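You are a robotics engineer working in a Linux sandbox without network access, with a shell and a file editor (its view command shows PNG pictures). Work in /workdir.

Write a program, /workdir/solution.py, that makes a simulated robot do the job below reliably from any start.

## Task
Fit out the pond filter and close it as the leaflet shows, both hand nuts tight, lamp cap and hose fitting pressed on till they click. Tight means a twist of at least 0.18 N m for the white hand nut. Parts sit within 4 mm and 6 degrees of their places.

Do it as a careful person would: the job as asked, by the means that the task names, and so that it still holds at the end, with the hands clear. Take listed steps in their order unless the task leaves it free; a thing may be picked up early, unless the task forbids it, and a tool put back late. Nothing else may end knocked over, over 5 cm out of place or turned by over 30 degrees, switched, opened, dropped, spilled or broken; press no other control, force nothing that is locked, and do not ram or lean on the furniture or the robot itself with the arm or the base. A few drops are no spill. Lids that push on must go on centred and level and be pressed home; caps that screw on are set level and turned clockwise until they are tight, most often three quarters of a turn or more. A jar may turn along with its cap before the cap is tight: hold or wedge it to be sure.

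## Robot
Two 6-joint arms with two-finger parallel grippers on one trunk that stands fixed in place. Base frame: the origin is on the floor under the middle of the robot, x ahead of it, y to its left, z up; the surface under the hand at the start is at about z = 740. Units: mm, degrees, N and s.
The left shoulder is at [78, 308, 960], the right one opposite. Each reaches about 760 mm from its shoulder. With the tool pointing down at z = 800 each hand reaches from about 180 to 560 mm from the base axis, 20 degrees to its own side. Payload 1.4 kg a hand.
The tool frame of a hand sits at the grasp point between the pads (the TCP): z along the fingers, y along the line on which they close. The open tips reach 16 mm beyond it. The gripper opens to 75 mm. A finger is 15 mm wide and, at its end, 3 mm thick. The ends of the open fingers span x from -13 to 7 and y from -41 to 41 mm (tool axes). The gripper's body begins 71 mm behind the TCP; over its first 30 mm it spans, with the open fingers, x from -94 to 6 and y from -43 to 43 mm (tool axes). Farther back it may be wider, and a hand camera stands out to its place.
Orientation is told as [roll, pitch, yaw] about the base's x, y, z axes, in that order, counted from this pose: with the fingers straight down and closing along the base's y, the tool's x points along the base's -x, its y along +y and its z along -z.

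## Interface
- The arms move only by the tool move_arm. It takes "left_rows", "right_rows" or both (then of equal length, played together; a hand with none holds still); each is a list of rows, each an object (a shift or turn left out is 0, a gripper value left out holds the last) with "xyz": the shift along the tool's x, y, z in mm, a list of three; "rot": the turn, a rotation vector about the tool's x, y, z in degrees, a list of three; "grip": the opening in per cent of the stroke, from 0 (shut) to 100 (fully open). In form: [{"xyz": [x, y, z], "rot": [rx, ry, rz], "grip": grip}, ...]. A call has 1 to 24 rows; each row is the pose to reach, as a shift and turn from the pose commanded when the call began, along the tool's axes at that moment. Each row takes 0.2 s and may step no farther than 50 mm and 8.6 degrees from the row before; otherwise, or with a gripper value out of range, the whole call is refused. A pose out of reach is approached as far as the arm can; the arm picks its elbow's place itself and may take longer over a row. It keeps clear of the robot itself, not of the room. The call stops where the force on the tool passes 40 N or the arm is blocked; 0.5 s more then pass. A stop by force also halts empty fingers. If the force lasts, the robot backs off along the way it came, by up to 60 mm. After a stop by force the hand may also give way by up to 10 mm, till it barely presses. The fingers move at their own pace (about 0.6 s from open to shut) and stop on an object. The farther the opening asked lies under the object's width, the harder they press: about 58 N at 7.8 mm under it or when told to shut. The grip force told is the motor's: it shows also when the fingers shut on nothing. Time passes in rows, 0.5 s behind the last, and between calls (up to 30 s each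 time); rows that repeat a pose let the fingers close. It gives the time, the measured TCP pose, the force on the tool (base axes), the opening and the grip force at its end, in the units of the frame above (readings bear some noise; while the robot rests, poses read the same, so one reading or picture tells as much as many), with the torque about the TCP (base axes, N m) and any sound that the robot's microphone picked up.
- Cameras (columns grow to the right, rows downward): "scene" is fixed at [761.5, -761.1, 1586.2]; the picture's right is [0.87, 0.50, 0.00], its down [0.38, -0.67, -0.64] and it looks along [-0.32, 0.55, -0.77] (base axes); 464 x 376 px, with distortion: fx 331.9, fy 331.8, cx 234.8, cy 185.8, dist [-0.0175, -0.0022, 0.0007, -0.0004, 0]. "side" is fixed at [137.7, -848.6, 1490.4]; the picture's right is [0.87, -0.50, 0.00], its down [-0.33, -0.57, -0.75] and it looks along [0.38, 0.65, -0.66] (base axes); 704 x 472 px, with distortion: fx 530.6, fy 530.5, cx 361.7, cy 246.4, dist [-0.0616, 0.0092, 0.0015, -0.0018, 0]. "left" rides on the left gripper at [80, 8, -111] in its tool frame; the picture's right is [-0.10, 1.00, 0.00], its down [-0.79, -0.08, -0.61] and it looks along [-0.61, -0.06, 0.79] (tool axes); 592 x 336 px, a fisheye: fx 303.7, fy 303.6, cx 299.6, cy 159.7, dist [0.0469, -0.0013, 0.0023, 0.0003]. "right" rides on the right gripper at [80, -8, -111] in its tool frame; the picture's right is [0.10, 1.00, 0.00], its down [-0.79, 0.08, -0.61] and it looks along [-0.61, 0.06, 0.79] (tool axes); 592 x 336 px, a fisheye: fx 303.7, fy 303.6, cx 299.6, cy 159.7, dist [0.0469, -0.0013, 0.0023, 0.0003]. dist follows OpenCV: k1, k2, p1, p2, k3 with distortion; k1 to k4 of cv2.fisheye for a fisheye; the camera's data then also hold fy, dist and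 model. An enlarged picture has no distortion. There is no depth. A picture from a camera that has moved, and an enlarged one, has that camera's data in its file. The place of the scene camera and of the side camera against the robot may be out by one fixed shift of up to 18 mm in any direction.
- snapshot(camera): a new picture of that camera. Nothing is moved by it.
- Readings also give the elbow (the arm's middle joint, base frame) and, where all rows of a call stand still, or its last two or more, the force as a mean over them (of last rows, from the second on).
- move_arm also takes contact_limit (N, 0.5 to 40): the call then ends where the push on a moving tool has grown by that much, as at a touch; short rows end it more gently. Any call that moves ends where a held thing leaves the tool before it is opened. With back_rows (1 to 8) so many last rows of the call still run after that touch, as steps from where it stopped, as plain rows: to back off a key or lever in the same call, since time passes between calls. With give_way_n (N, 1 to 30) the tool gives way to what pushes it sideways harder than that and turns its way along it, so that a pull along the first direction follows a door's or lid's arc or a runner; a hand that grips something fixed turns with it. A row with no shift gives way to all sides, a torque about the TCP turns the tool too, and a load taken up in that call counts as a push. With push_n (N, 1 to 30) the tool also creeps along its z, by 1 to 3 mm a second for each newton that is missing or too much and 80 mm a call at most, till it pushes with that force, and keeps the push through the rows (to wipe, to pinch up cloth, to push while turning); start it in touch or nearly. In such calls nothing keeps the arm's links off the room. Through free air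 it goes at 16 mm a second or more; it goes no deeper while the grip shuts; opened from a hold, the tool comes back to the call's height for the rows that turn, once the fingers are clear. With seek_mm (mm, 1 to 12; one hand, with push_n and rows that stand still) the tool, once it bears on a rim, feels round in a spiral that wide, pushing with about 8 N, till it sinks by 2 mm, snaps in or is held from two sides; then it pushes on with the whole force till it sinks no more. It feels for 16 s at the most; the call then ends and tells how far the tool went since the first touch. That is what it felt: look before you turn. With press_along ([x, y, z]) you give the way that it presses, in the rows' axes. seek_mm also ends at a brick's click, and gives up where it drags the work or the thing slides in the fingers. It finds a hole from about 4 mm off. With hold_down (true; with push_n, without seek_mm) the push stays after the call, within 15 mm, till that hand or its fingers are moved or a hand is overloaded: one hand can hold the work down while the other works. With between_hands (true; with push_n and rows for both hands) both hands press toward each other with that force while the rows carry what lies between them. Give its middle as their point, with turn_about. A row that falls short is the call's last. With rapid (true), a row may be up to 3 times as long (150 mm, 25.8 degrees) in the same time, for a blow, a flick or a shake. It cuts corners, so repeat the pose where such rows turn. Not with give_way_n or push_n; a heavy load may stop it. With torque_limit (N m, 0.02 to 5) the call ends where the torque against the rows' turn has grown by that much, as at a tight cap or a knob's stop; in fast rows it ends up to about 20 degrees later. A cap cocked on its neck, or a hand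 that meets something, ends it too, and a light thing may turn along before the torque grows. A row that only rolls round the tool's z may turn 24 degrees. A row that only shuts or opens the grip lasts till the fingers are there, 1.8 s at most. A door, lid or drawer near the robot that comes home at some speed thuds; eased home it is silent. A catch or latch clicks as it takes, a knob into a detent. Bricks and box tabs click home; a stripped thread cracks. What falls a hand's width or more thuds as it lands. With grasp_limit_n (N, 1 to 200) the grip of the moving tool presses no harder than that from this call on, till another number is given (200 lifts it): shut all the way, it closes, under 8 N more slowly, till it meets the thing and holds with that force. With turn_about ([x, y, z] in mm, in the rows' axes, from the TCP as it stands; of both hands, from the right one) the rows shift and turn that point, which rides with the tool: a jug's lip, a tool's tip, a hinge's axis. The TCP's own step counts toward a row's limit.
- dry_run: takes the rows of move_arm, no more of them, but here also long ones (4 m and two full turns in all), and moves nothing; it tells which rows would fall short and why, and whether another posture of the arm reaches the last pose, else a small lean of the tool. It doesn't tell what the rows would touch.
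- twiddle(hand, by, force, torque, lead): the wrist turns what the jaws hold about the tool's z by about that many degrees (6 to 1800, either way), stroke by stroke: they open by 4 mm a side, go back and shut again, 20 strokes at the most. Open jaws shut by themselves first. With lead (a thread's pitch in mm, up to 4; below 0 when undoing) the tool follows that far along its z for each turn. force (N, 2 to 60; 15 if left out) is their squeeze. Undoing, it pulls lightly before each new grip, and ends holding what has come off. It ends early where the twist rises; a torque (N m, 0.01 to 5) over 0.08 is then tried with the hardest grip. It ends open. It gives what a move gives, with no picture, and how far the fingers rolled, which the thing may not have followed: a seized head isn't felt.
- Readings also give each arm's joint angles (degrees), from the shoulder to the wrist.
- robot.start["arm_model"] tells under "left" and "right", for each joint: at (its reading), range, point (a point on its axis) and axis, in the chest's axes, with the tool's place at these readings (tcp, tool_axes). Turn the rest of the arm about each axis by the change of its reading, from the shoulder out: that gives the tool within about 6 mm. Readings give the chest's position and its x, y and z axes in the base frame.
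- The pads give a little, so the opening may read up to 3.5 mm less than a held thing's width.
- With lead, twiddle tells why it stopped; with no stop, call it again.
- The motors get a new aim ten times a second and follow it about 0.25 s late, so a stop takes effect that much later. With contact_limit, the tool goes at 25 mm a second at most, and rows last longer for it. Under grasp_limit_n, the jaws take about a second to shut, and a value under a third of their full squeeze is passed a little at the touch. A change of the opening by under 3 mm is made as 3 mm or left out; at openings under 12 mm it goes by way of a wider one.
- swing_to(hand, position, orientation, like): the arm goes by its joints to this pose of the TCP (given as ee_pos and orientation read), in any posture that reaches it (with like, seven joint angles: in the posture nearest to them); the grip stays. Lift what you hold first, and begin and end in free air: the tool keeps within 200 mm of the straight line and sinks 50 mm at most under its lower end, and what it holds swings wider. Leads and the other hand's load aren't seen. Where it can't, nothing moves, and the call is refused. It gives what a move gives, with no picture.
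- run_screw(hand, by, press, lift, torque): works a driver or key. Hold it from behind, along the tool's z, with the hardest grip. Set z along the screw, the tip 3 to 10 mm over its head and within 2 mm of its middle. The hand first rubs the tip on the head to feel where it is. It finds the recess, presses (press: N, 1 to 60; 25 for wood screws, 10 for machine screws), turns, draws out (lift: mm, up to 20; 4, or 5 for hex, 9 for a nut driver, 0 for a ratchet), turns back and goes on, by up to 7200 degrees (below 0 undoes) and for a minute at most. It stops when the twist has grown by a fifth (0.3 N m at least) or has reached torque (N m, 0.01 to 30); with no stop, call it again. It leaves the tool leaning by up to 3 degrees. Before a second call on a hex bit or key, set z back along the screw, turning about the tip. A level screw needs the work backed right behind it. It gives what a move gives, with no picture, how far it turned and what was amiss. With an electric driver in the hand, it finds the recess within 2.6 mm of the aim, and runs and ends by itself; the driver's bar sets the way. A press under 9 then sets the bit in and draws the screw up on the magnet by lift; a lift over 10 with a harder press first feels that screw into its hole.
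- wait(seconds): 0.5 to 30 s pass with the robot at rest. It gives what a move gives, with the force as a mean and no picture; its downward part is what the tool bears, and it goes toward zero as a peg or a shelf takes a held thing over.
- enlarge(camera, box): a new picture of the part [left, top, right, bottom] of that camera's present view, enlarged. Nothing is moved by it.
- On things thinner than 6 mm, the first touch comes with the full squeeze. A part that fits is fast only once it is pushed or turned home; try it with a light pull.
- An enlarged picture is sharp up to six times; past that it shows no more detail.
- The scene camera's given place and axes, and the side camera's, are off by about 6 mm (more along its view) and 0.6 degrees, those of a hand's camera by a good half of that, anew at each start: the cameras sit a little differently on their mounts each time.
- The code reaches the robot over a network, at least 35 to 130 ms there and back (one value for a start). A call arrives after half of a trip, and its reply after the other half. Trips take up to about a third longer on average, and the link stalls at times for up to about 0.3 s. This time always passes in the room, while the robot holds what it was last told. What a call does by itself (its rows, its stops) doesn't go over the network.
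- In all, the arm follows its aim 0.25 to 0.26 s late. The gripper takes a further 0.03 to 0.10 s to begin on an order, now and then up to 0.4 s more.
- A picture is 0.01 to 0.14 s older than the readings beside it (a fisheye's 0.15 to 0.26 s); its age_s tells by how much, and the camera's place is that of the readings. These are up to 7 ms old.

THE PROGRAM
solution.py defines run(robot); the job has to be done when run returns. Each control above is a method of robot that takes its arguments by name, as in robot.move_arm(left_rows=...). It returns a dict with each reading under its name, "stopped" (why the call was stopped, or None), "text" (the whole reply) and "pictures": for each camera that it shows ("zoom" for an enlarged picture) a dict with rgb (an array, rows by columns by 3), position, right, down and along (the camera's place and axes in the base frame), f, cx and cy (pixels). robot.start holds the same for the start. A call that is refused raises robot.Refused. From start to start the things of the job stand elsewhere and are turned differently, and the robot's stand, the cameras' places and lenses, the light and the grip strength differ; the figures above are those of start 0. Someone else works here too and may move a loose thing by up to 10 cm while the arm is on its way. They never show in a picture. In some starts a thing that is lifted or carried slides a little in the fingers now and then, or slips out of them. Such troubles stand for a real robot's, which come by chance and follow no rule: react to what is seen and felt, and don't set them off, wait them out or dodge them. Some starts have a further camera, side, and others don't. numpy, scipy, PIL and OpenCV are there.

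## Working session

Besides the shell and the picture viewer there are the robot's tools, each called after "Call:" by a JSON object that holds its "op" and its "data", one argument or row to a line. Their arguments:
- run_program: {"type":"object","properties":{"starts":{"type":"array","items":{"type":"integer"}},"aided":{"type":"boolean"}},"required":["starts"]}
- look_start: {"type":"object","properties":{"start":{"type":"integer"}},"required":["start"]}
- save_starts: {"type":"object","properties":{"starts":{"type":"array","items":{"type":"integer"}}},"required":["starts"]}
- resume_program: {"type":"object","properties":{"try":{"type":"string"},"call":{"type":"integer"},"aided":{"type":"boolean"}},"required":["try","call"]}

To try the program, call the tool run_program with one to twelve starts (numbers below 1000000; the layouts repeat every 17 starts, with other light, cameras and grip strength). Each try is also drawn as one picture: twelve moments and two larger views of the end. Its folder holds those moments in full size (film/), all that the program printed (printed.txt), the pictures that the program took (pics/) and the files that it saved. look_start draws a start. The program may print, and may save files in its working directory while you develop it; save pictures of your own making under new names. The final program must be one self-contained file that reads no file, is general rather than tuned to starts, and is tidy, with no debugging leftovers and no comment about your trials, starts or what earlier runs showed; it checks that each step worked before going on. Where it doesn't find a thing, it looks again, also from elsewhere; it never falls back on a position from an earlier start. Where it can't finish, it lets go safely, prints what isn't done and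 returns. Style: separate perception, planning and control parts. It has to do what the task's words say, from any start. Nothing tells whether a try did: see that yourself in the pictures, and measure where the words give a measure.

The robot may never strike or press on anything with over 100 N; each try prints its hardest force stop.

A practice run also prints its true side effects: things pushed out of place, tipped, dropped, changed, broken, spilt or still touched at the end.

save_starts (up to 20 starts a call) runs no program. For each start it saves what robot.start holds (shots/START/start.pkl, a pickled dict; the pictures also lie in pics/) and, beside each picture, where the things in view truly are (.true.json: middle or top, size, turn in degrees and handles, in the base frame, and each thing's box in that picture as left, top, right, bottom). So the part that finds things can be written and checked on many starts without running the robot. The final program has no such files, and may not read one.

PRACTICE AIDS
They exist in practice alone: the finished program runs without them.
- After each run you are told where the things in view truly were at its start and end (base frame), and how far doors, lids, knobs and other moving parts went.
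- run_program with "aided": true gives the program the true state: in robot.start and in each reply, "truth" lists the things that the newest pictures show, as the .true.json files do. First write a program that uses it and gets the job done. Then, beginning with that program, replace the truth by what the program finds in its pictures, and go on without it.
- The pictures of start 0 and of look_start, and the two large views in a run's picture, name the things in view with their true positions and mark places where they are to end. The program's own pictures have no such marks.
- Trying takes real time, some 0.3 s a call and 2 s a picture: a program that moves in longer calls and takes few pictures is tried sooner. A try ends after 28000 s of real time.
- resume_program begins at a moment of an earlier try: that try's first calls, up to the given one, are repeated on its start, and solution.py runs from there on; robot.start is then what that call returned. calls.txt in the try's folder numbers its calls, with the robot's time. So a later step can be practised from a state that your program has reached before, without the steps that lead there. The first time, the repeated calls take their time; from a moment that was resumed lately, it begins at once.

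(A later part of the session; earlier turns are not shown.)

```bash
cd /workdir; cat src/d_vision.py src/e_filter.py
```

```text
# ======================================================================================
# Perception: pictures and model fitting
# ======================================================================================

# Colour of a face that looks up, beside wood of the colour given; the least and the most of that
# brightness that the material shows; how far its hue strays.
MATERIALS = {
    "any": ((128, 128, 128), 1e-3, 1e3, 10.0),
    "wood": ((164, 145, 123), 0.45, 1.35, 0.025),
    "tank": ((128, 148, 138), 0.17, 1.25, 0.03),
    "lid": ((78, 92, 83), 0.4, 1.45, 0.03),
    "label": ((228, 226, 220), 0.45, 1.35, 0.035),
    "steel": ((240, 242, 246), 0.33, 1.3, 0.04),
    "grey": ((160, 163, 162), 0.4, 1.3, 0.04),
    "pipe": ((162, 166, 168), 0.3, 1.15, 0.03),
    "white": ((246, 244, 241), 0.42, 1.3, 0.035),
    "glass": ((205, 208, 223), 0.5, 1.3, 0.035),
    "black": ((31, 32, 35), 0.03, 1.7, 0.1),
    "dark": ((83, 84, 86), 0.3, 1.35, 0.04),
    "hand": ((92, 91, 92), 0.2, 1.7, 0.04),
    "yellow": ((245, 208, 85), 0.33, 1.2, 0.06),
    "orange": ((224, 131, 70), 0.4, 1.3, 0.06),
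    "purple": ((116, 88, 152), 0.35, 1.5, 0.06),
    "red": ((174, 66, 60), 0.25, 1.3, 0.08),
    "green": ((72, 130, 81), 0.22, 1.35, 0.07),
    "blue": ((57, 90, 157), 0.3, 1.35, 0.07),
    "red tab": ((202, 104, 97), 0.4, 1.3, 0.08),
    "green tab": ((109, 165, 116), 0.4, 1.3, 0.06),
    "blue tab": ((93, 125, 187), 0.4, 1.3, 0.06),
    "rack": ((100, 80, 66), 0.3, 1.4, 0.055),
}
MATERIAL_INDEX = {name: index for index, name in enumerate(MATERIALS)}
COLOURS, DIMMEST, BRIGHTEST, HUE_SPREAD = (np.array(column, np.float32) for column in zip(*MATERIALS.values()))
ANY, HAND = MATERIAL_INDEX["any"], MATERIAL_INDEX["hand"]


def likeness(colours, materials):
    """How well colours fit materials, from 0 to 1, whatever the shade."""
    wanted = COLOURS[materials]
    level = (colours * wanted).sum(-1) / (wanted * wanted).sum(-1)
    stray = ((colours - level[..., None] * wanted) ** 2).sum(-1)
    stray /= 16 + HUE_SPREAD[materials] ** 2 * (colours * colours).sum(-1)
    level = np.maximum(level, 1e-3)
    beyond = np.log(np.maximum(1, np.maximum(DIMMEST[materials] / level, level / BRIGHTEST[materials])))
    return 1 / (1 + stray / 3 + (beyond / 0.25) ** 2) ** 2


def shaded(materials, normals):
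    return COLOURS[materials] * (0.62 + 0.38 * np.clip(normals[:, 2:], -0.5, 1))


def cast(bodies, origin, directions):
    """Depth, material, normal and body number of what each ray meets first."""
    count = len(directions)
    depth, material = np.full(count, np.inf), np.full(count, ANY)
    normal, owner = np.zeros((count, 3)), np.full(count, -1)
    for number, (shape, frame) in enumerate(bodies):
        eye, rays = apply(inverse(frame), origin), directions @ frame[:3, :3]
        middle = shape.centre - eye
        near = np.flatnonzero(middle @ middle - (rays @ middle) ** 2 < (shape.radius + 1) ** 2)
        rays = rays[near]
        for solid in shape.seen if len(near) else ():
            middle = solid.centre - eye
            some = np.flatnonzero(middle @ middle - (rays @ middle) ** 2 < solid.radius ** 2)
            if not len(some):
                continue
            slope = rays[some] @ solid.normals.T + 1e-12
            reach = (solid.offsets - solid.normals @ eye) / slope
            entries = np.where(slope < 0, reach, -np.inf)
            entry, which = entries.max(1), near[some]
            hit = (entry > 0) & (entry < np.where(slope > 0, reach, np.inf).min(1)) & (entry < depth[which])
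            which = which[hit]
            depth[which], material[which], owner[which] = entry[hit], MATERIAL_INDEX[solid.material], number
            normal[which] = solid.normals[entries[hit].argmax(1)] @ frame[:3, :3].T
    return depth, material, normal, owner


class Picture:
    """A picture without distortion. Its frame is the best guess of where the camera truly was."""

    def __init__(self, data):
        self.raw = data["rgb"]
        self.rgb = self.raw.astype(np.float32)
        self.size = np.array(self.raw.shape[1::-1])
        self.focal, self.middle = data["f"], np.array([data["cx"], data["cy"]])
        left, _, right = np.linalg.svd(np.column_stack([data["right"], data["down"], data["along"]]))
        self.told = pose(data["position"], left @ right)
        self.camera = Unknown(self.told, None)

    @property
    def frame(self):
        return self.camera.value

    def pixels(self, local):
        return local[..., :2] / np.maximum(local[..., 2:], 1.0) * self.focal + self.middle

    def project(self, points):
        return self.pixels(apply(inverse(self.frame), points))

    def rays(self, pixels):
        return unit(np.c_[(pixels - self.middle) / self.focal, np.ones(len(pixels))]) @ self.frame[:3, :3].T

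    def shows(self, pixels, margin=2):
        return ((pixels >= margin) & (pixels <= self.size - 1 - margin)).all(-1)

    def cast(self, bodies, pixels):
        return cast(bodies, self.frame[:3, 3], self.rays(pixels))

    def sample(self, image, pixels):
        """The image's values at a two-dimensional array of pixels."""
        return cv2.remap(image, pixels.astype(np.float32), None, cv2.INTER_LINEAR, borderMode=cv2.BORDER_REPLICATE)

    def grid(self, count):
        shares = (np.arange(count) + 0.5) / count
        return np.stack(np.meshgrid(shares, shares), -1).reshape(-1, 2) * self.size

    def balance(self, bodies):
        """Takes out exposure and colour cast by comparing the picture with what it should show."""
        pixels = self.grid(28)
        _, material, normal, _ = self.cast(bodies, pixels)
        seen = self.sample(cv2.blur(self.raw, (5, 5)), pixels[None])[0].astype(float)
        usable = np.isin(material, [MATERIAL_INDEX[name] for name in ("wood", "tank", "lid")])
        usable &= (normal[:, 2] > 0.7) & (seen.max(1) < 250) & (seen.min(1) > 8)
        if usable.sum() < 12:
            return
        ratios = np.log(COLOURS[material[usable]] / seen[usable])
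        casts = ratios - ratios.mean(1, keepdims=True)
        support = (np.linalg.norm(casts[:, None] - casts, axis=2) < 0.05).sum(1)
        support = support * np.exp(-(casts ** 2).sum(1) / 0.06)
        agreeing = np.linalg.norm(casts - casts[support.argmax()], axis=1) < 0.07
        gain = np.median(casts[agreeing], axis=0) + np.percentile(ratios[agreeing].mean(1), 35)
        self.rgb = np.minimum(self.raw * np.exp(gain).astype(np.float32), 300)


def fisheye_box(lens, camera, points, most=340):
    """The part of a hand camera's view that shows the points, or as many of them as a box so wide can."""
    local = apply(inverse(camera), points)
    off_axis = np.arctan2(np.hypot(local[:, 0], local[:, 1]), local[:, 2])
    bent = off_axis * (1 + sum(k * off_axis ** (2 * power + 2) for power, k in enumerate(lens["dist"])))
    size = np.array(lens["rgb"].shape[1::-1])
    pixels = np.clip(unit(local[:, :2]) * bent[:, None] * lens["f"] + (lens["cx"], lens["cy"]), 0, size)
    half = np.clip(np.ptp(pixels, axis=0) / 2 + 10, 45, most / 2)
    middle = np.clip((pixels.min(0) + pixels.max(0)) / 2, np.minimum(half, size / 2), np.maximum(size - half, size / 2))
    return np.clip(np.r_[middle - half, middle + half], 0, np.r_[size, size]).astype(int).tolist()


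class Outline:
    """The edges of one body that a picture should show, with what lies to either side of them."""

    def __init__(self, picture, shape, frame, others, spacing=5.0, most=500):
        self.picture = picture
        view = inverse(picture.frame) @ frame
        edges = shape.edges(inverse(view)[:3, 3])
        local = apply(view, edges[:, :3])
        pixels = picture.pixels(local)
        way = picture.pixels(local + 0.1 * edges[:, 3:] @ view[:3, :3].T) - pixels
        keep = np.flatnonzero(picture.shows(pixels, 4) & (local[:, 2] > 30))
        run = np.cumsum(np.minimum(10 * np.linalg.norm(way[keep], axis=1), 4 * spacing))
        spacing = max(spacing, run[-1] / (4 * most)) if len(run) else spacing
        keep = keep[np.flatnonzero(np.diff(run // spacing, prepend=-1))]
        pixels, across = pixels[keep], unit(way[keep]) @ [[0, 1], [-1, 0]]
        distance = np.linalg.norm(local[keep], axis=1)
        aside = across * np.maximum(1.5, 0.5 * picture.focal / distance)[:, None]
        hits = picture.cast([(shape, frame)] + others, np.vstack([pixels - aside, pixels + aside, pixels]))
        depth, material, normal, owner = (part.reshape(3, len(keep), *part.shape[1:]) for part in hits)
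        crease = (normal[0] * normal[1]).sum(1) < 0.7
        visible = (depth[2] > distance - 1.2) & (owner[:2] == 0).any(0)
        visible &= ~((owner[:2] != 0) & (depth[:2] < distance - 3)).any(0)
        visible &= (material[0] != material[1]) | (crease & (material[0] != ANY))
        self.points, self.across = edges[keep[visible], :3], across[visible]
        self.materials = material[:2, visible]
        shades = [shaded(material[side, visible], normal[side, visible]).sum(1) for side in (0, 1)]
        self.brightening = np.log(shades[1] / shades[0]) * (self.materials != ANY).all(0)
        self.view = view

    def pixels(self, view):
        return self.picture.pixels(apply(view, self.points))

    def motion(self, view):
        """How a step of the body moves the points in the picture: points by 2 by 6."""
        local = apply(view, self.points)
        slopes = np.zeros((len(local), 2, 3))
        slopes[:, 0, 0] = slopes[:, 1, 1] = 1
        slopes[:, :, 2] = -local[:, :2] / local[:, 2:]
        slopes = (slopes * (self.picture.focal / local[:, 2, None, None])) @ view[:3, :3]
        return np.concatenate([slopes, np.cross(self.points[:, None], slopes)], axis=2)

    def candidates(self, reach):
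        """Along each point's normal: the offsets of the likeliest edges, and their weights."""
        picture = self.picture
        offsets = np.arange(-reach - 3, reach + 3.1, 0.5)
        line = self.pixels(self.view)[:, None] + offsets[:, None] * self.across[:, None]
        along = self.across[:, None, ::-1] * [1, -1]
        profile = np.mean([picture.sample(picture.rgb, line + k * along) for k in (-1.5, -0.5, 0.5, 1.5)], axis=0)
        profile = cv2.GaussianBlur(profile, (5, 1), 1.0)
        slope = np.linalg.norm(profile[:, 2:] - profile[:, :-2], axis=2)
        before, here, after = slope[:, 4:-6], slope[:, 5:-5], slope[:, 6:-4]
        sides = profile[:, 1:-11], profile[:, 11:-1]
        levels = [side.sum(2) + 25 for side in sides]
        strength = (here / (0.012 * (levels[0] + levels[1]) / 2 + 0.8)) ** 2
        weight = strength / (strength + 1.5) * ((here > before) & (here >= after))
        for side, material in zip(sides, self.materials):
            weight *= 0.08 + 0.92 * likeness(side, material[:, None]) ** 0.5
        crossed = [likeness(side, material[:, None]) for side, material in zip(sides[::-1], self.materials)]
        distinct = (self.materials[0] != self.materials[1])[:, None]
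        for fit, material in zip(crossed, self.materials):
            weight *= 1 - 0.4 * fit * distinct * (material != ANY)[:, None]
        wrong = (np.abs(self.brightening) > 0.3)[:, None] & (self.brightening[:, None] * (levels[1] - levels[0]) < 0)
        weight *= np.where(wrong, np.where(distinct, 0.5, 0.1), 1)
        place = offsets[6:-6] + 0.25 * np.clip((before - after) / (before + after - 2 * here - 1e-6), -1, 1)
        best = np.argsort(-weight, axis=1)[:, :6]
        return np.take_along_axis(place, best, 1), np.take_along_axis(weight, best, 1)

    def region_search(self, covariance, rng):
        """The step within the covariance at which the colours to both sides of the edges fit best."""
        picture = self.picture
        useful = np.flatnonzero(self.materials[0] != self.materials[1])
        if len(useful) < 8:
            return np.zeros(6)
        useful = useful[np.linspace(0, len(useful) - 1, min(120, len(useful))).astype(int)]
        start, motion = self.pixels(self.view)[useful], self.motion(self.view)[useful]
        materials, across = self.materials[:, useful], self.across[useful]
        maps = {index: likeness(picture.rgb[::2, ::2], index) * (index != ANY) for index in np.unique(materials)}
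        size = np.linalg.svd(start - start.mean(0), compute_uv=False)[1] / len(start) ** 0.5
        information = np.linalg.inv(covariance + 1e-10 * np.eye(6))
        steps = rng.multivariate_normal(np.zeros(6), 1.5 * covariance, 1500)
        for stage, share in enumerate((0.35, 0.25, 0.15, 0.1, 0.05)):
            gap = float(np.clip(share * size, 2, 12))
            pixels = start + np.einsum("pij,sj->spi", motion, steps)
            score = -0.002 * np.einsum("si,ij,sj->s", steps, information, steps)
            for index, image in maps.items():
                image = cv2.GaussianBlur(image.astype(np.float32), (0, 0), gap / 4)
                for side, sign in ((0, -1), (1, 1)):
                    own = materials[side] == index
                    if own.any() and index != ANY:
                        inner, outer = (picture.sample(image, (pixels[:, own] + s * gap * across[own]) / 2)
                                        for s in (sign, -sign))
                        score += (inner - outer).sum(1) / len(useful)
            elite = steps[np.argsort(-score)[:30]]
            noise = rng.multivariate_normal(np.zeros(6), covariance * (0.3 * 0.55 ** stage) ** 2, 570)
            steps = np.vstack([elite, elite[rng.integers(0, 30, 570)] + noise])
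        return elite[:5].mean(0)


class Fit:
    """A body's pose as one picture shows it: the frame, its information and the edges' support."""

    def __init__(self, picture, shape, frame, covariance, others):
        self.frame, self.information, self.gradient = frame, np.zeros((6, 6)), np.zeros(6)
        self.support, self.count = 0.0, 0
        rng = np.random.default_rng(0)
        prior = np.linalg.inv(covariance + 1e-10 * np.eye(6))
        for stage in range(4):
            outline = Outline(picture, shape, self.frame, others)
            if len(outline.points) < 10:
                self.support = 0.0
                return
            slopes = np.einsum("pi,pij->pj", outline.across, outline.motion(outline.view))
            if stage == 0:
                doubt = np.sqrt(np.mean(np.einsum("pi,ij,pj->p", slopes, covariance, slopes)))
                if doubt > 3.5:
                    self.frame = nudged(frame, outline.region_search(covariance, rng))
                continue
            reach = int(np.clip(3 * doubt + 2, 4, 14)) if stage == 1 else 4
            offsets, weights = outline.candidates(reach)
            gone = step_between(frame, self.frame)
            step = self.settle(slopes, offsets, weights, prior, gone, reach if stage == 1 else 0, rng)
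            self.frame = nudged(self.frame, step)
        self.outline, self.count = outline, len(slopes)

    def settle(self, slopes, offsets, weights, prior, gone, reach, rng):
        """The step that brings the most edge points onto candidates, from several beginnings."""
        worth = min(1.0, 60 / len(slopes))
        steps = np.zeros((1, 6))
        if reach:
            room = np.linalg.inv(prior + slopes.T @ slopes / len(slopes) * (3 / reach) ** 2)
            steps = np.vstack([steps, rng.multivariate_normal(np.zeros(6), room, 11)])
        for width in ([reach / 3, reach / 4, 2, 1.5] if reach else []) + [1.2, 1.0, 0.8, 0.7, 0.6, 0.6]:
            misses = offsets - (steps @ slopes.T)[..., None]
            shares = weights * np.exp(-0.5 * (misses / width) ** 2)
            totals = shares.sum(2)
            trust = totals / (totals + 0.08) * worth / width ** 2
            pull = (shares * misses).sum(2) / (totals + 1e-9)
            information = np.einsum("sp,pi,pj->sij", trust, slopes, slopes, optimize=True)
            gradient = (trust * pull) @ slopes
            steps = steps + np.linalg.solve(information + prior, (gradient - (steps + gone) @ prior)[..., None])[..., 0]
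        whole = steps + gone
        best = np.argmax(worth * np.log(totals + 0.08).sum(1) - 0.5 * np.einsum("si,ij,sj->s", whole, prior, whole))
        self.information, self.gradient = information[best], prior @ whole[best]
        near = (weights * np.exp(-0.5 * (misses[best] / 1.2) ** 2)).max(1)
        self.support = float(np.minimum(near / 0.3, 1).mean())
        self.misses, self.trust = pull[best], trust[best] * width ** 2 / worth
        return steps[best]


# ======================================================================================
# Perception: the filter
# ======================================================================================

STATE_SIZE = 330


class Estimate:
    """A frame, and the step that it takes for each change of the filter's state."""

    def __init__(self, frame, slopes=None):
        self.frame = frame
        self.slopes = np.zeros((6, STATE_SIZE)) if slopes is None else slopes

    def __matmul__(self, other):
        return Estimate(self.frame @ other.frame, adjoint(inverse(other.frame)) @ self.slopes + other.slopes)

    def inverse(self):
        return Estimate(inverse(self.frame), -adjoint(self.frame) @ self.slopes)


class Unknown:
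    """A frame or a vector that the filter estimates."""

    def __init__(self, value, span):
        self.value, self.span = value, span

    def estimate(self):
        result = Estimate(self.value)
        result.slopes[:, self.span] = np.eye(6)
        return result

    def correct(self, change):
        own = change[self.span]
        self.value = nudged(self.value, own) if self.value.ndim == 2 else self.value + own


class Filter:
    """An extended Kalman filter over poses and calibration."""

    def __init__(self):
        self.covariance = np.zeros((STATE_SIZE, STATE_SIZE))
        self.unknowns = []

    def add(self, value, covariance):
        first = self.unknowns[-1].span.stop if self.unknowns else 0
        self.unknowns.append(Unknown(value, slice(first, first + len(covariance))))
        self.loosen(self.unknowns[-1].span, covariance)
        return self.unknowns[-1]

    def doubt(self, estimate):
        return estimate.slopes @ self.covariance @ estimate.slopes.T

    def loosen(self, span, covariance):
        self.covariance[span, span] += covariance

    def fade(self, span, share):
        self.covariance[span] *= share
        self.covariance[:, span] *= share

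    def assign(self, unknown, estimate):
        shared, own = estimate.slopes @ self.covariance, self.doubt(estimate)
        self.covariance[unknown.span], self.covariance[:, unknown.span] = shared, shared.T
        self.covariance[unknown.span, unknown.span] = own
        unknown.value = estimate.frame

    def update(self, estimate, information, gradient, noise):
        """Takes in a fit of the estimate that was made with its doubt and this noise as the prior."""
        shared = estimate.slopes @ self.covariance
        weight = np.linalg.solve(np.eye(6) + information @ (shared @ estimate.slopes.T + noise), information)
        self.covariance -= shared.T @ (weight + weight.T) @ shared / 2
        for unknown in self.unknowns:
            unknown.correct(gradient @ shared)


class Limb:
    """Where an arm truly is: its readings, corrected for each joint's offset, sag, play and drift."""

    DRIFT = 0.2 * DEG
    SAG = np.array([0, -0.4, 0, -1, -2, 0]) * DEG

    def __init__(self, name, start, kalman):
        self.name, self.filter = name, kalman
        self.chain = Chain(start["arm_model"][name], np.round(start["chest position"]))
        self.angles, self.play = None, np.zeros(6)
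        deviations = np.r_[[2.0] * 6, (0, 0.5, 0.5, 0.8, 1, 1), [0.1] * 6, [self.DRIFT / DEG] * 6] * DEG
        self.errors = kalman.add(np.r_[np.zeros(6), self.SAG, np.zeros(12)], np.diag(deviations ** 2))
        self.read(start)
        told = inverse(self.chain.tool(self.angles)) @ Picture(start["pictures"][name]).told
        self.mount = kalman.add(told, spread(3, 0.3))

    def read(self, reply):
        turn = Rotation.from_euler("xyz", reply[self.name + "_orientation"], degrees=True).as_matrix()
        told = pose(reply[self.name + "_ee_pos"], turn @ FINGERS_DOWN)
        self.move_to(self.chain.read(reply[self.name + "_joint angles"], told))
        self.opening = reply[self.name + "_gripper_width"]

    def move_to(self, angles):
        if self.angles is not None:
            travel = angles - self.angles
            self.play = np.clip(self.play + travel / (0.15 * DEG), -1, 1)
            self.shake(np.exp(-(np.linalg.norm(travel) / (40 * DEG)) ** 0.6))
        self.angles = angles

    def shake(self, kept=0.3):
        """Forgets some of the drift, as after a move or a push."""
        drift = slice(self.errors.span.stop - 6, self.errors.span.stop)
        self.errors.value[-6:] *= kept
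        self.filter.fade(drift, kept)
        self.filter.loosen(drift, np.eye(6) * self.DRIFT ** 2 * (1 - kept ** 2))

    def error_terms(self, angles):
        load = self.chain.levers(angles, HAND_WEIGHT_AT) / 300
        return np.hstack([np.eye(6), np.diag(load), np.diag(self.play), np.eye(6)])

    def true_angles(self, readings=None):
        readings = self.angles if readings is None else readings
        return readings + self.error_terms(readings) @ self.errors.value

    def readings_for(self, angles):
        guess = angles - self.errors.value[:6]
        return angles - self.error_terms(guess) @ self.errors.value

    def room(self, postures):
        return self.chain.room(postures - self.errors.value[:6])

    def within_limits(self, postures):
        offset = self.true_angles() - self.angles
        offset[2] = 0
        return np.clip(postures, self.chain.limits[:, 0] + offset, self.chain.limits[:, 1] + offset)

    def estimate(self):
        angles = self.true_angles()
        result = Estimate(self.chain.tool(angles))
        result.slopes[:, self.errors.span] = self.chain.jacobian(angles) @ self.error_terms(self.angles)
        return result

    @property
    def frame(self):
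        return self.chain.tool(self.true_angles())

    def bodies(self, posture=None):
        frames = self.chain.frames(self.true_angles() if posture is None else posture)
        return [(hand_shape(round(self.opening * 2) / 2), frames[6])] + [(LINK_SHAPES[k], frames[k]) for k in LINK_SHAPES]
```

```bash
cd /workdir; cat src/f_map.py src/g_search.py
```

```text
# ======================================================================================
# Perception: the map
# ======================================================================================

MODEL_NOISE = spread(0.15, 0.05)


class Thing:
    """One thing of the job. Its pose is kept relative to its holder: a limb, a thing or none."""

    def __init__(self, name, part, kalman):
        self.name, self.part, self.shape = name, part, part.shape
        self.unknown = kalman.add(np.eye(4), np.zeros((6, 6)))
        self.holder, self.placed, self.width = None, False, 0.0

    @property
    def known(self):
        return self.placed and (self.holder.known if isinstance(self.holder, Thing) else True)

    def rides_on(self, other):
        return self.holder is other or (isinstance(self.holder, Thing) and self.holder.rides_on(other))

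    def estimate(self):
        return self.holder.estimate() @ self.unknown.estimate() if self.holder else self.unknown.estimate()

    @property
    def frame(self):
        return self.holder.frame @ self.unknown.value if self.holder else self.unknown.value


def in_fingers(thing, lengths, angles):
    """Covariance of a held thing, from standard deviations at the pads, along the tool's axes."""
    to_thing = adjoint(inverse(thing.unknown.value) @ pose(PAD_MIDDLE))
    return to_thing @ spread(lengths, angles) @ to_thing.T


class Map:
    """All that is known about the things, the arms and the latest pictures."""

    def __init__(self, start, parts):
        self.filter = Filter()
        self.limbs = {name: Limb(name, start, self.filter) for name in ("left", "right")}
        self.things = {name: Thing(name, part, self.filter) for name, part in parts.items()}
        self.cameras = collections.deque(self.filter.add(np.eye(4), np.zeros((6, 6))) for _ in range(14))

    def other(self, limb):
        return next(other for other in self.limbs.values() if other is not limb)

    def picture(self, limb, data):
        """Takes in a picture that the limb has just taken. It can be used until fourteen more have come."""
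        picture = Picture(data)
        self.cameras.rotate()
        picture.camera, picture.limb = self.cameras[0], limb
        self.filter.assign(picture.camera, limb.estimate() @ limb.mount.estimate())
        picture.hand = limb.bodies()[0][0]
        picture.robot = [(TRUNK, np.eye(4))] + self.other(limb).bodies()
        picture.balance(self.bodies(picture))
        return picture

    def bodies(self, picture, without=None, riders=True):
        result = [(thing.shape, thing.frame) for thing in self.things.values()
                  if thing.known and thing is not without and (riders or not thing.rides_on(without))]
        if not self.things["table"].known:
            result.append((BARE_TABLE, np.eye(4)))
        result.append((picture.hand, picture.frame @ inverse(picture.limb.mount.value)))
        return result + picture.robot

    def whole(self, thing):
        """The shape of a thing together with all that rides on it."""
        shape = thing.shape
        for rider in self.things.values():
            if rider.placed and rider.rides_on(thing):
                shape = shape.joined(rider.shape, inverse(thing.frame) @ rider.frame)
        return shape

    def put(self, thing, frame, covariance, holder=None):
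        self.filter.assign(thing.unknown, Estimate(frame))
        self.filter.loosen(thing.unknown.span, covariance)
        thing.holder, thing.placed = holder, True

    def hand_over(self, thing, holder, covariance):
        estimate = holder.estimate().inverse() @ thing.estimate() if holder else thing.estimate()
        self.filter.assign(thing.unknown, estimate)
        self.filter.loosen(thing.unknown.span, covariance)
        thing.holder = holder

    def clamp(self, thing, limb, tool):
        """Gives a thing to a hand whose fingers have shut on it: they centre it and square it up."""
        free = np.array([1, 0, 1, 0, 1, 0])
        held = limb.estimate().inverse() @ thing.estimate() @ Estimate(tool)
        held = Estimate(nudged(np.eye(4), step_between(np.eye(4), held.frame) * free), held.slopes * free[:, None])
        self.filter.assign(thing.unknown, held @ Estimate(inverse(tool)))
        thing.holder = limb
        self.filter.loosen(thing.unknown.span, in_fingers(thing, (0.8, 0.4, 0.8), (0.7, 1.0, 0.7)))

    def take_in(self, estimate, fit):
        self.filter.update(estimate, fit.information, fit.gradient, MODEL_NOISE)

    def observe(self, picture, thing, shape=None, least=0.55):
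        """Fits a thing in a picture and, if the edges bear the fit out, corrects the map by it."""
        estimate = picture.camera.estimate().inverse() @ thing.estimate()
        others = self.bodies(picture, thing, riders=shape is None or shape is thing.shape)
        fit = Fit(picture, shape or thing.shape, thing.frame, self.filter.doubt(estimate) + MODEL_NOISE, others)
        if fit.support > least:
            self.take_in(estimate, fit)
        return fit

    def track(self, picture, thing, usual, unusual, alert=0.85):
        """Observes a thing that has moved by the usual covariance or, if that fits badly, by the unusual one.

        Tells whether it was found; None if too little of it shows.
        """
        estimate = picture.camera.estimate().inverse() @ thing.estimate()
        others, prior = self.bodies(picture, thing), self.filter.doubt(estimate) + MODEL_NOISE
        if agreement(picture, thing.shape, thing.frame, others)[1] < 500:
            return None

        def attempt(moved):
            fit = Fit(picture, thing.shape, thing.frame, prior + moved, others)
            return fit.support * min(1, agreement(picture, thing.shape, fit.frame, others)[0] / 0.6), fit, moved

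        best = attempt(usual)
        if best[1].count == 0:
            return None
        if best[0] < alert and unusual is not None:
            other = attempt(unusual)
            best = other if other[0] > max(best[0] + 0.06 + 12 / (other[1].count + 1), 0.65) else best
        merit, fit, moved = best
        note("track", picture, thing, fit, merit, moved is unusual)
        if merit > 0.55:
            self.filter.loosen(thing.unknown.span, moved)
            self.take_in(estimate, fit)
        return merit > 0.55

    def observe_in(self, pictures, thing, shape=None):
        """Observes a thing in several pictures, beginning with the one that shows most of it."""
        areas = [agreement(picture, thing.shape, thing.frame, self.bodies(picture, thing))[1] for picture in pictures]
        return [self.observe(pictures[k], thing, shape) for k in np.argsort(areas)[::-1][:6] if areas[k] > 150]

    def observe_fingers(self, picture):
        """Finds out how the camera sits on its hand."""
        estimate = picture.limb.mount.estimate().inverse()
        fit = Fit(picture, picture.hand, picture.frame @ estimate.frame, self.filter.doubt(estimate) + MODEL_NOISE, [])
        if fit.support > 0.85:
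            self.filter.update(estimate, fit.information / 4, fit.gradient, MODEL_NOISE)
        return fit.support > 0.85



# ======================================================================================
# Perception: searching for things
# ======================================================================================

CELL = np.array([6.0, 6.0, 9.0])
LEVELS = 13


def resting(frame, shift, yaw, lean=0.2):
    """Covariance of a thing that rests on something level, in the thing's own axes."""
    turn = np.kron(np.eye(2), frame[:3, :3])
    return turn.T @ spread((shift, shift, 0.3), (lean, lean, yaw)) @ turn


def agreement(picture, shape, frame, others):
    """How well the colours fit where the picture should show the shape, and how many pixels that is."""
    corners = apply(inverse(picture.frame) @ frame, shape.corners)
    pixels = picture.pixels(corners)
    low, high = np.clip(pixels.min(0), 0, picture.size - 1), np.clip(pixels.max(0), 0, picture.size - 1)
    if (high - low).min() < 4 or corners[:, 2].max() < 30:
        return 0.0, 0.0
    pixels = low + picture.grid(20) / picture.size * (high - low)
    _, material, _, owner = picture.cast([(shape, frame)] + others, pixels)
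    own = (owner == 0) & (material != ANY)
    if own.sum() < 6:
        return 0.0, 0.0
    fits = likeness(picture.sample(picture.rgb, pixels[None, own])[0], material[own])
    shares = np.bincount(material[own])[material[own]] ** -0.5
    return float(np.average(np.minimum(fits / 0.6, 1), weights=shares)), own.mean() * (high - low).prod()


def judge(world, pictures, thing, frame, most=3):
    """The merit of a guess at a resting thing's pose, once it is fitted in the pictures that show most of it."""
    shape = world.whole(thing)
    others = {picture: world.bodies(picture, thing, riders=False) for picture in pictures}
    areas = {picture: agreement(picture, shape, frame, others[picture])[1] for picture in pictures}
    best = [picture for picture in sorted(areas, key=areas.get, reverse=True)[:most] if areas[picture] > 150]
    merits, own = [], resting(frame, 4 + shape.radius / 25, 7 * thing.part.has_heading(frame)) + MODEL_NOISE
    for picture in best:
        camera = world.filter.doubt(picture.camera.estimate().inverse() @ Estimate(frame))
        fit = Fit(picture, shape, frame, own + camera, others[picture])
        merits.append(fit.support * agreement(picture, shape, fit.frame, others[picture])[0])
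    return np.average(merits, weights=[areas[picture] ** 0.5 for picture in best]) if best else 0.0


@functools.lru_cache(maxsize=32)
def template(shape, rest_number):
    """Points with materials and weights: for the resting shape's inside and, below zero, for the air round it."""
    rng, rest = np.random.default_rng(0), shape.rests[rest_number]
    corners = apply(rest, shape.corners)
    points = rng.uniform(corners.min(0) - (18, 18, 0), corners.max(0) + (18, 18, 0), (30000, 3))
    points = points[points[:, 2] < LEVELS * CELL[2]]
    local, materials = apply(inverse(rest), points), np.full(len(points), ANY)
    for solid in shape.solids:
        materials[solid.distance(local) < 0] = MATERIAL_INDEX[solid.material]
    gaps = Solid(corners, "any").distance(points)
    air = np.flatnonzero((gaps > 7) & (gaps < 18))
    rows = []
    for material in set(materials) - {ANY}:
        own = np.flatnonzero(materials == material)
        own = own[:int(60 * (len(own) / (materials != ANY).sum()) ** 0.5)]
        if len(own) > 3:
            nearest = np.linalg.norm(points[air[:1500], None] - points[own], axis=2).argmin(0)
            rows += [(points[own], material, 1.0), (points[air[nearest]], material, -0.7)]
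    total = sum(len(some) for some, _, weight in rows if weight > 0)
    return [(some, material, weight / total) for some, material, weight in rows]


class Sight:
    """A coarse copy of a picture, with what the map expects in it and where a grid's points fall."""

    COUNT = 197

    def __init__(self, picture, points, bodies):
        self.picture, self.pixels = picture, picture.grid(self.COUNT)
        self.colours = cv2.resize(picture.rgb, (self.COUNT,) * 2, interpolation=cv2.INTER_AREA).reshape(-1, 3)
        self.depth, self.novelty = np.full(len(self.pixels), np.inf), np.full(len(self.pixels), 0.5)
        local = apply(inverse(picture.frame), points).astype(np.float32)
        pixels = picture.pixels(local)
        cells = np.clip(pixels / picture.size * self.COUNT, 0, self.COUNT - 1).astype(np.int32)
        self.index = cells[:, 1] * self.COUNT + cells[:, 0]
        self.distance = np.where(picture.shows(pixels) & (local[:, 2] > 30), np.linalg.norm(local, axis=1), 1e9)
        self.expect(bodies)

    def expect(self, bodies):
        depth, material, _, _ = self.picture.cast(bodies, self.pixels)
        nearer = depth < self.depth
        self.depth[nearer] = depth[nearer]
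        self.novelty[nearer] = np.where(material[nearer] == ANY, 0.5,
                                        1 - 0.8 * likeness(self.colours[nearer], material[nearer]))
        self.weight = ((self.distance < np.minimum(self.depth[self.index] + 4, 1e4)) * 400 / self.distance).astype("f4")

    def evidence(self, material):
        return (likeness(self.colours, material) * self.novelty).astype("f4")[self.index] * self.weight


class Search:
    """Looks in some pictures for things that rest on the table, between two of its corners."""

    def __init__(self, world, pictures, low=(90, -760), high=(900, 760), floor=TABLE_Z):
        self.world, self.pictures = world, pictures
        self.origin = np.r_[low, floor]
        self.counts = np.r_[np.subtract(high, low) / CELL[:2] + 1, LEVELS].astype(int)
        points = self.origin + (np.indices(self.counts).reshape(3, -1).T + (0, 0, 0.5)) * CELL
        self.sights = [Sight(picture, points, world.bodies(picture)) for picture in pictures]

    def volume(self, material):
        total = sum(sight.evidence(material) for sight in self.sights)
        return ((total + 0.03) / (sum(sight.weight for sight in self.sights) + 0.3)).reshape(self.counts)

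    def proposals(self, part, shape, rest_numbers, count=4):
        """The likeliest poses, the best first."""
        margin = int(2 * shape.radius / CELL[0]) + 5
        volumes, found = {}, []
        for number in rest_numbers:
            rest = shape.rests[number]
            yaws = part.distinct_yaws(rest)
            scores = np.zeros((len(yaws), *self.counts[:2]), "f4")
            for points, material, weight in template(shape, number):
                if material not in volumes:
                    volumes[material] = np.pad(self.volume(material).transpose(2, 0, 1),
                                               ((0, 0), (margin, margin), (margin, margin)))
                for score, turn in zip(scores, turns(Z, yaws)):
                    for i, j, k in np.floor(points @ turn.T / CELL + (margin + 0.5, margin + 0.5, 0)).astype(int):
                        score += weight * volumes[material][k, i:i + self.counts[0], j:j + self.counts[1]]
            for _ in range(count):
                which, i, j = np.unravel_index(scores.argmax(), scores.shape)
                found.append((scores[which, i, j], upright(self.origin + CELL * (i, j, 0), yaws[which]) @ rest))
                alike = abs(wrapped(yaws - yaws[which])) < 50 * DEG
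                scores[alike, max(i - 4, 0):i + 5, max(j - 4, 0):j + 5] = -1
        found.sort(key=lambda entry: -entry[0])
        return [frame for score, frame in found if score > max(0.06, 0.6 * found[0][0])][:2 * count]

    def best(self, thing, rest_numbers=(0,)):
        """The merit and the pose of the proposal that fits best."""
        shape = self.world.whole(thing)
        judged = [(judge(self.world, self.pictures, thing, frame), frame)
                  for frame in self.proposals(thing.part, shape, rest_numbers)]
        thing.merits = [round(entry[0], 2) for entry in judged]
        return max(judged, key=lambda entry: entry[0], default=(0, None))

    def enter(self, thing, frame):
        shape = self.world.whole(thing)
        self.world.put(thing, frame, resting(frame, 7 + shape.radius / 25, 8 * thing.part.has_heading(frame)))
        self.world.observe_in(self.pictures, thing, shape)
        for sight in self.sights:
            sight.expect([(shape, thing.frame)])

    def find(self, thing, rest_numbers=(0,), least=0.5):
        """Puts a thing that isn't on the map where it fits best, if it fits well enough anywhere."""
        merit, frame = self.best(thing, rest_numbers)
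        if merit > least:
            self.enter(thing, frame)
        return merit > least

    def find_table(self):
        """Finds the table by its far and its right edge, where the wood ends."""
        wood = sum(likeness(sight.colours, MATERIAL_INDEX["wood"])[sight.index] * sight.weight
                   for sight in self.sights).reshape(self.counts)[..., 0]
        seen = sum(sight.weight for sight in self.sights).reshape(self.counts)[..., 0]
        table, step = self.world.things["table"], np.r_[[1.0] * 6, [-1.0] * 6]
        edges = []
        for axis, sign in ((0, -1), (1, 1)):
            profile = wood.sum(1 - axis) / (seen.sum(1 - axis) + 1)
            rise = sign * np.convolve(profile, step, "valid")
            half = slice(len(rise) * 2 // 3, None) if sign < 0 else slice(0, len(rise) // 4)
            edges.append(self.origin[axis] + CELL[axis] * (np.arange(len(rise))[half][rise[half].argmax()] + 5.5))
        frame = upright((edges[0] - TABLE_SIZE[0] / 2, edges[1] + TABLE_SIZE[1] / 2, TABLE_Z))
        self.world.put(table, frame, spread((10, 10, 0.1), (0.02, 0.02, 1.5)))
        fits = self.world.observe_in(self.pictures, table)
        table.placed = np.median([fit.support for fit in fits]) > 0.5
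        return table.placed


def turn_if_reversed(world, pictures, thing):
    """Turns a thing end for end on the map if the pictures bear that out better."""
    merits = np.zeros(2)
    for picture in pictures:
        others = world.bodies(picture, thing)
        for k, frame in enumerate((thing.frame, thing.frame @ upright((0, 0, 0), np.pi))):
            colours, area = agreement(picture, thing.shape, frame, others)
            if area > 1000:
                merits[k] += colours * Fit(picture, thing.shape, frame, spread(1, 0.3), others).support * area ** 0.5
    thing.flip = (merits / merits.max()).round(2)
    if merits[1] > merits[0]:
        world.filter.assign(thing.unknown, thing.unknown.estimate() @ Estimate(upright((0, 0, 0), np.pi)))


def find_tank(world, pictures):
    """Looks for the tank in single pictures, as the arms may not be calibrated yet, and tries it in all."""
    tank, found = world.things["tank"], []
    greens = [likeness(picture.rgb[::8, ::8], MATERIAL_INDEX["tank"]).mean() for picture in pictures]
    for k in np.argsort(greens)[::-1][:5]:
        search = Search(world, [pictures[k]])
        merit, frame = search.best(tank)
        if merit > 0.55:
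            found.append((min(merit, judge(world, pictures, tank, frame, 5) + 0.1), search, frame))
        if found and found[-1][0] > 0.85:
            break
    merit, search, frame = max(found, key=lambda entry: entry[0], default=(0, None, None))
    if merit > 0.62:
        search.enter(tank, frame)
        for limb in sorted(world.limbs.values(), key=lambda limb: limb is not search.pictures[0].limb):
            world.observe_in([picture for picture in pictures if picture.limb is limb], tank, world.whole(tank))
        turn_if_reversed(world, pictures, tank)
    return tank.known


def review(world, pictures, lost, middle, stations=()):
    """Finds a lost thing near a place or at one of the stations, and whatever else has been moved there."""
    lost.placed, moved = False, []
    for thing in world.things.values():
        if thing.known and not thing.holder and thing.name != "table":
            sight = max(agreement(picture, thing.shape, thing.frame, world.bodies(picture, thing))[1] for picture in pictures)
            if sight > 12 * thing.shape.radius + 200 and judge(world, pictures, thing, thing.frame) < 0.42:
                moved.append(thing)
    for thing in moved:
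        thing.placed = False
    search = Search(world, pictures, middle[:2] - 260, middle[:2] + 260)
    for thing in moved:
        if not search.find(thing, range(len(thing.shape.rests)) if thing.part.holds else (0,), 0.55):
            thing.placed = True
    options = [(judge(world, pictures, lost, station.frame) + 0.05, station.holder, station.frame) for station in stations]
    merit, frame = search.best(lost, range(len(lost.shape.rests)))
    merit, holder, frame = max(options + [(merit, None, frame)], key=lambda option: option[0])
    note("review", [thing.name for thing in moved], [round(option[0], 2) for option in options], lost.merits, frame)
    if merit > 0.52:
        search.enter(lost, frame)
        world.hand_over(lost, holder, spread(0.3, 0.3))
    return lost.placed


def chart(world, pictures):
    """Looks in the pictures for all that isn't on the map yet."""
    things = world.things
    if not (things["tank"].known or find_tank(world, pictures)):
        return
    search = Search(world, pictures, high=(980, 760))
    for thing in things.values():
        if not thing.placed and thing is not things["table"]:
            search.find(thing, range(len(thing.shape.rests)) if thing.name == "hose fitting" else (0,))
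    if not things["table"].known:
        search.find_table()
```

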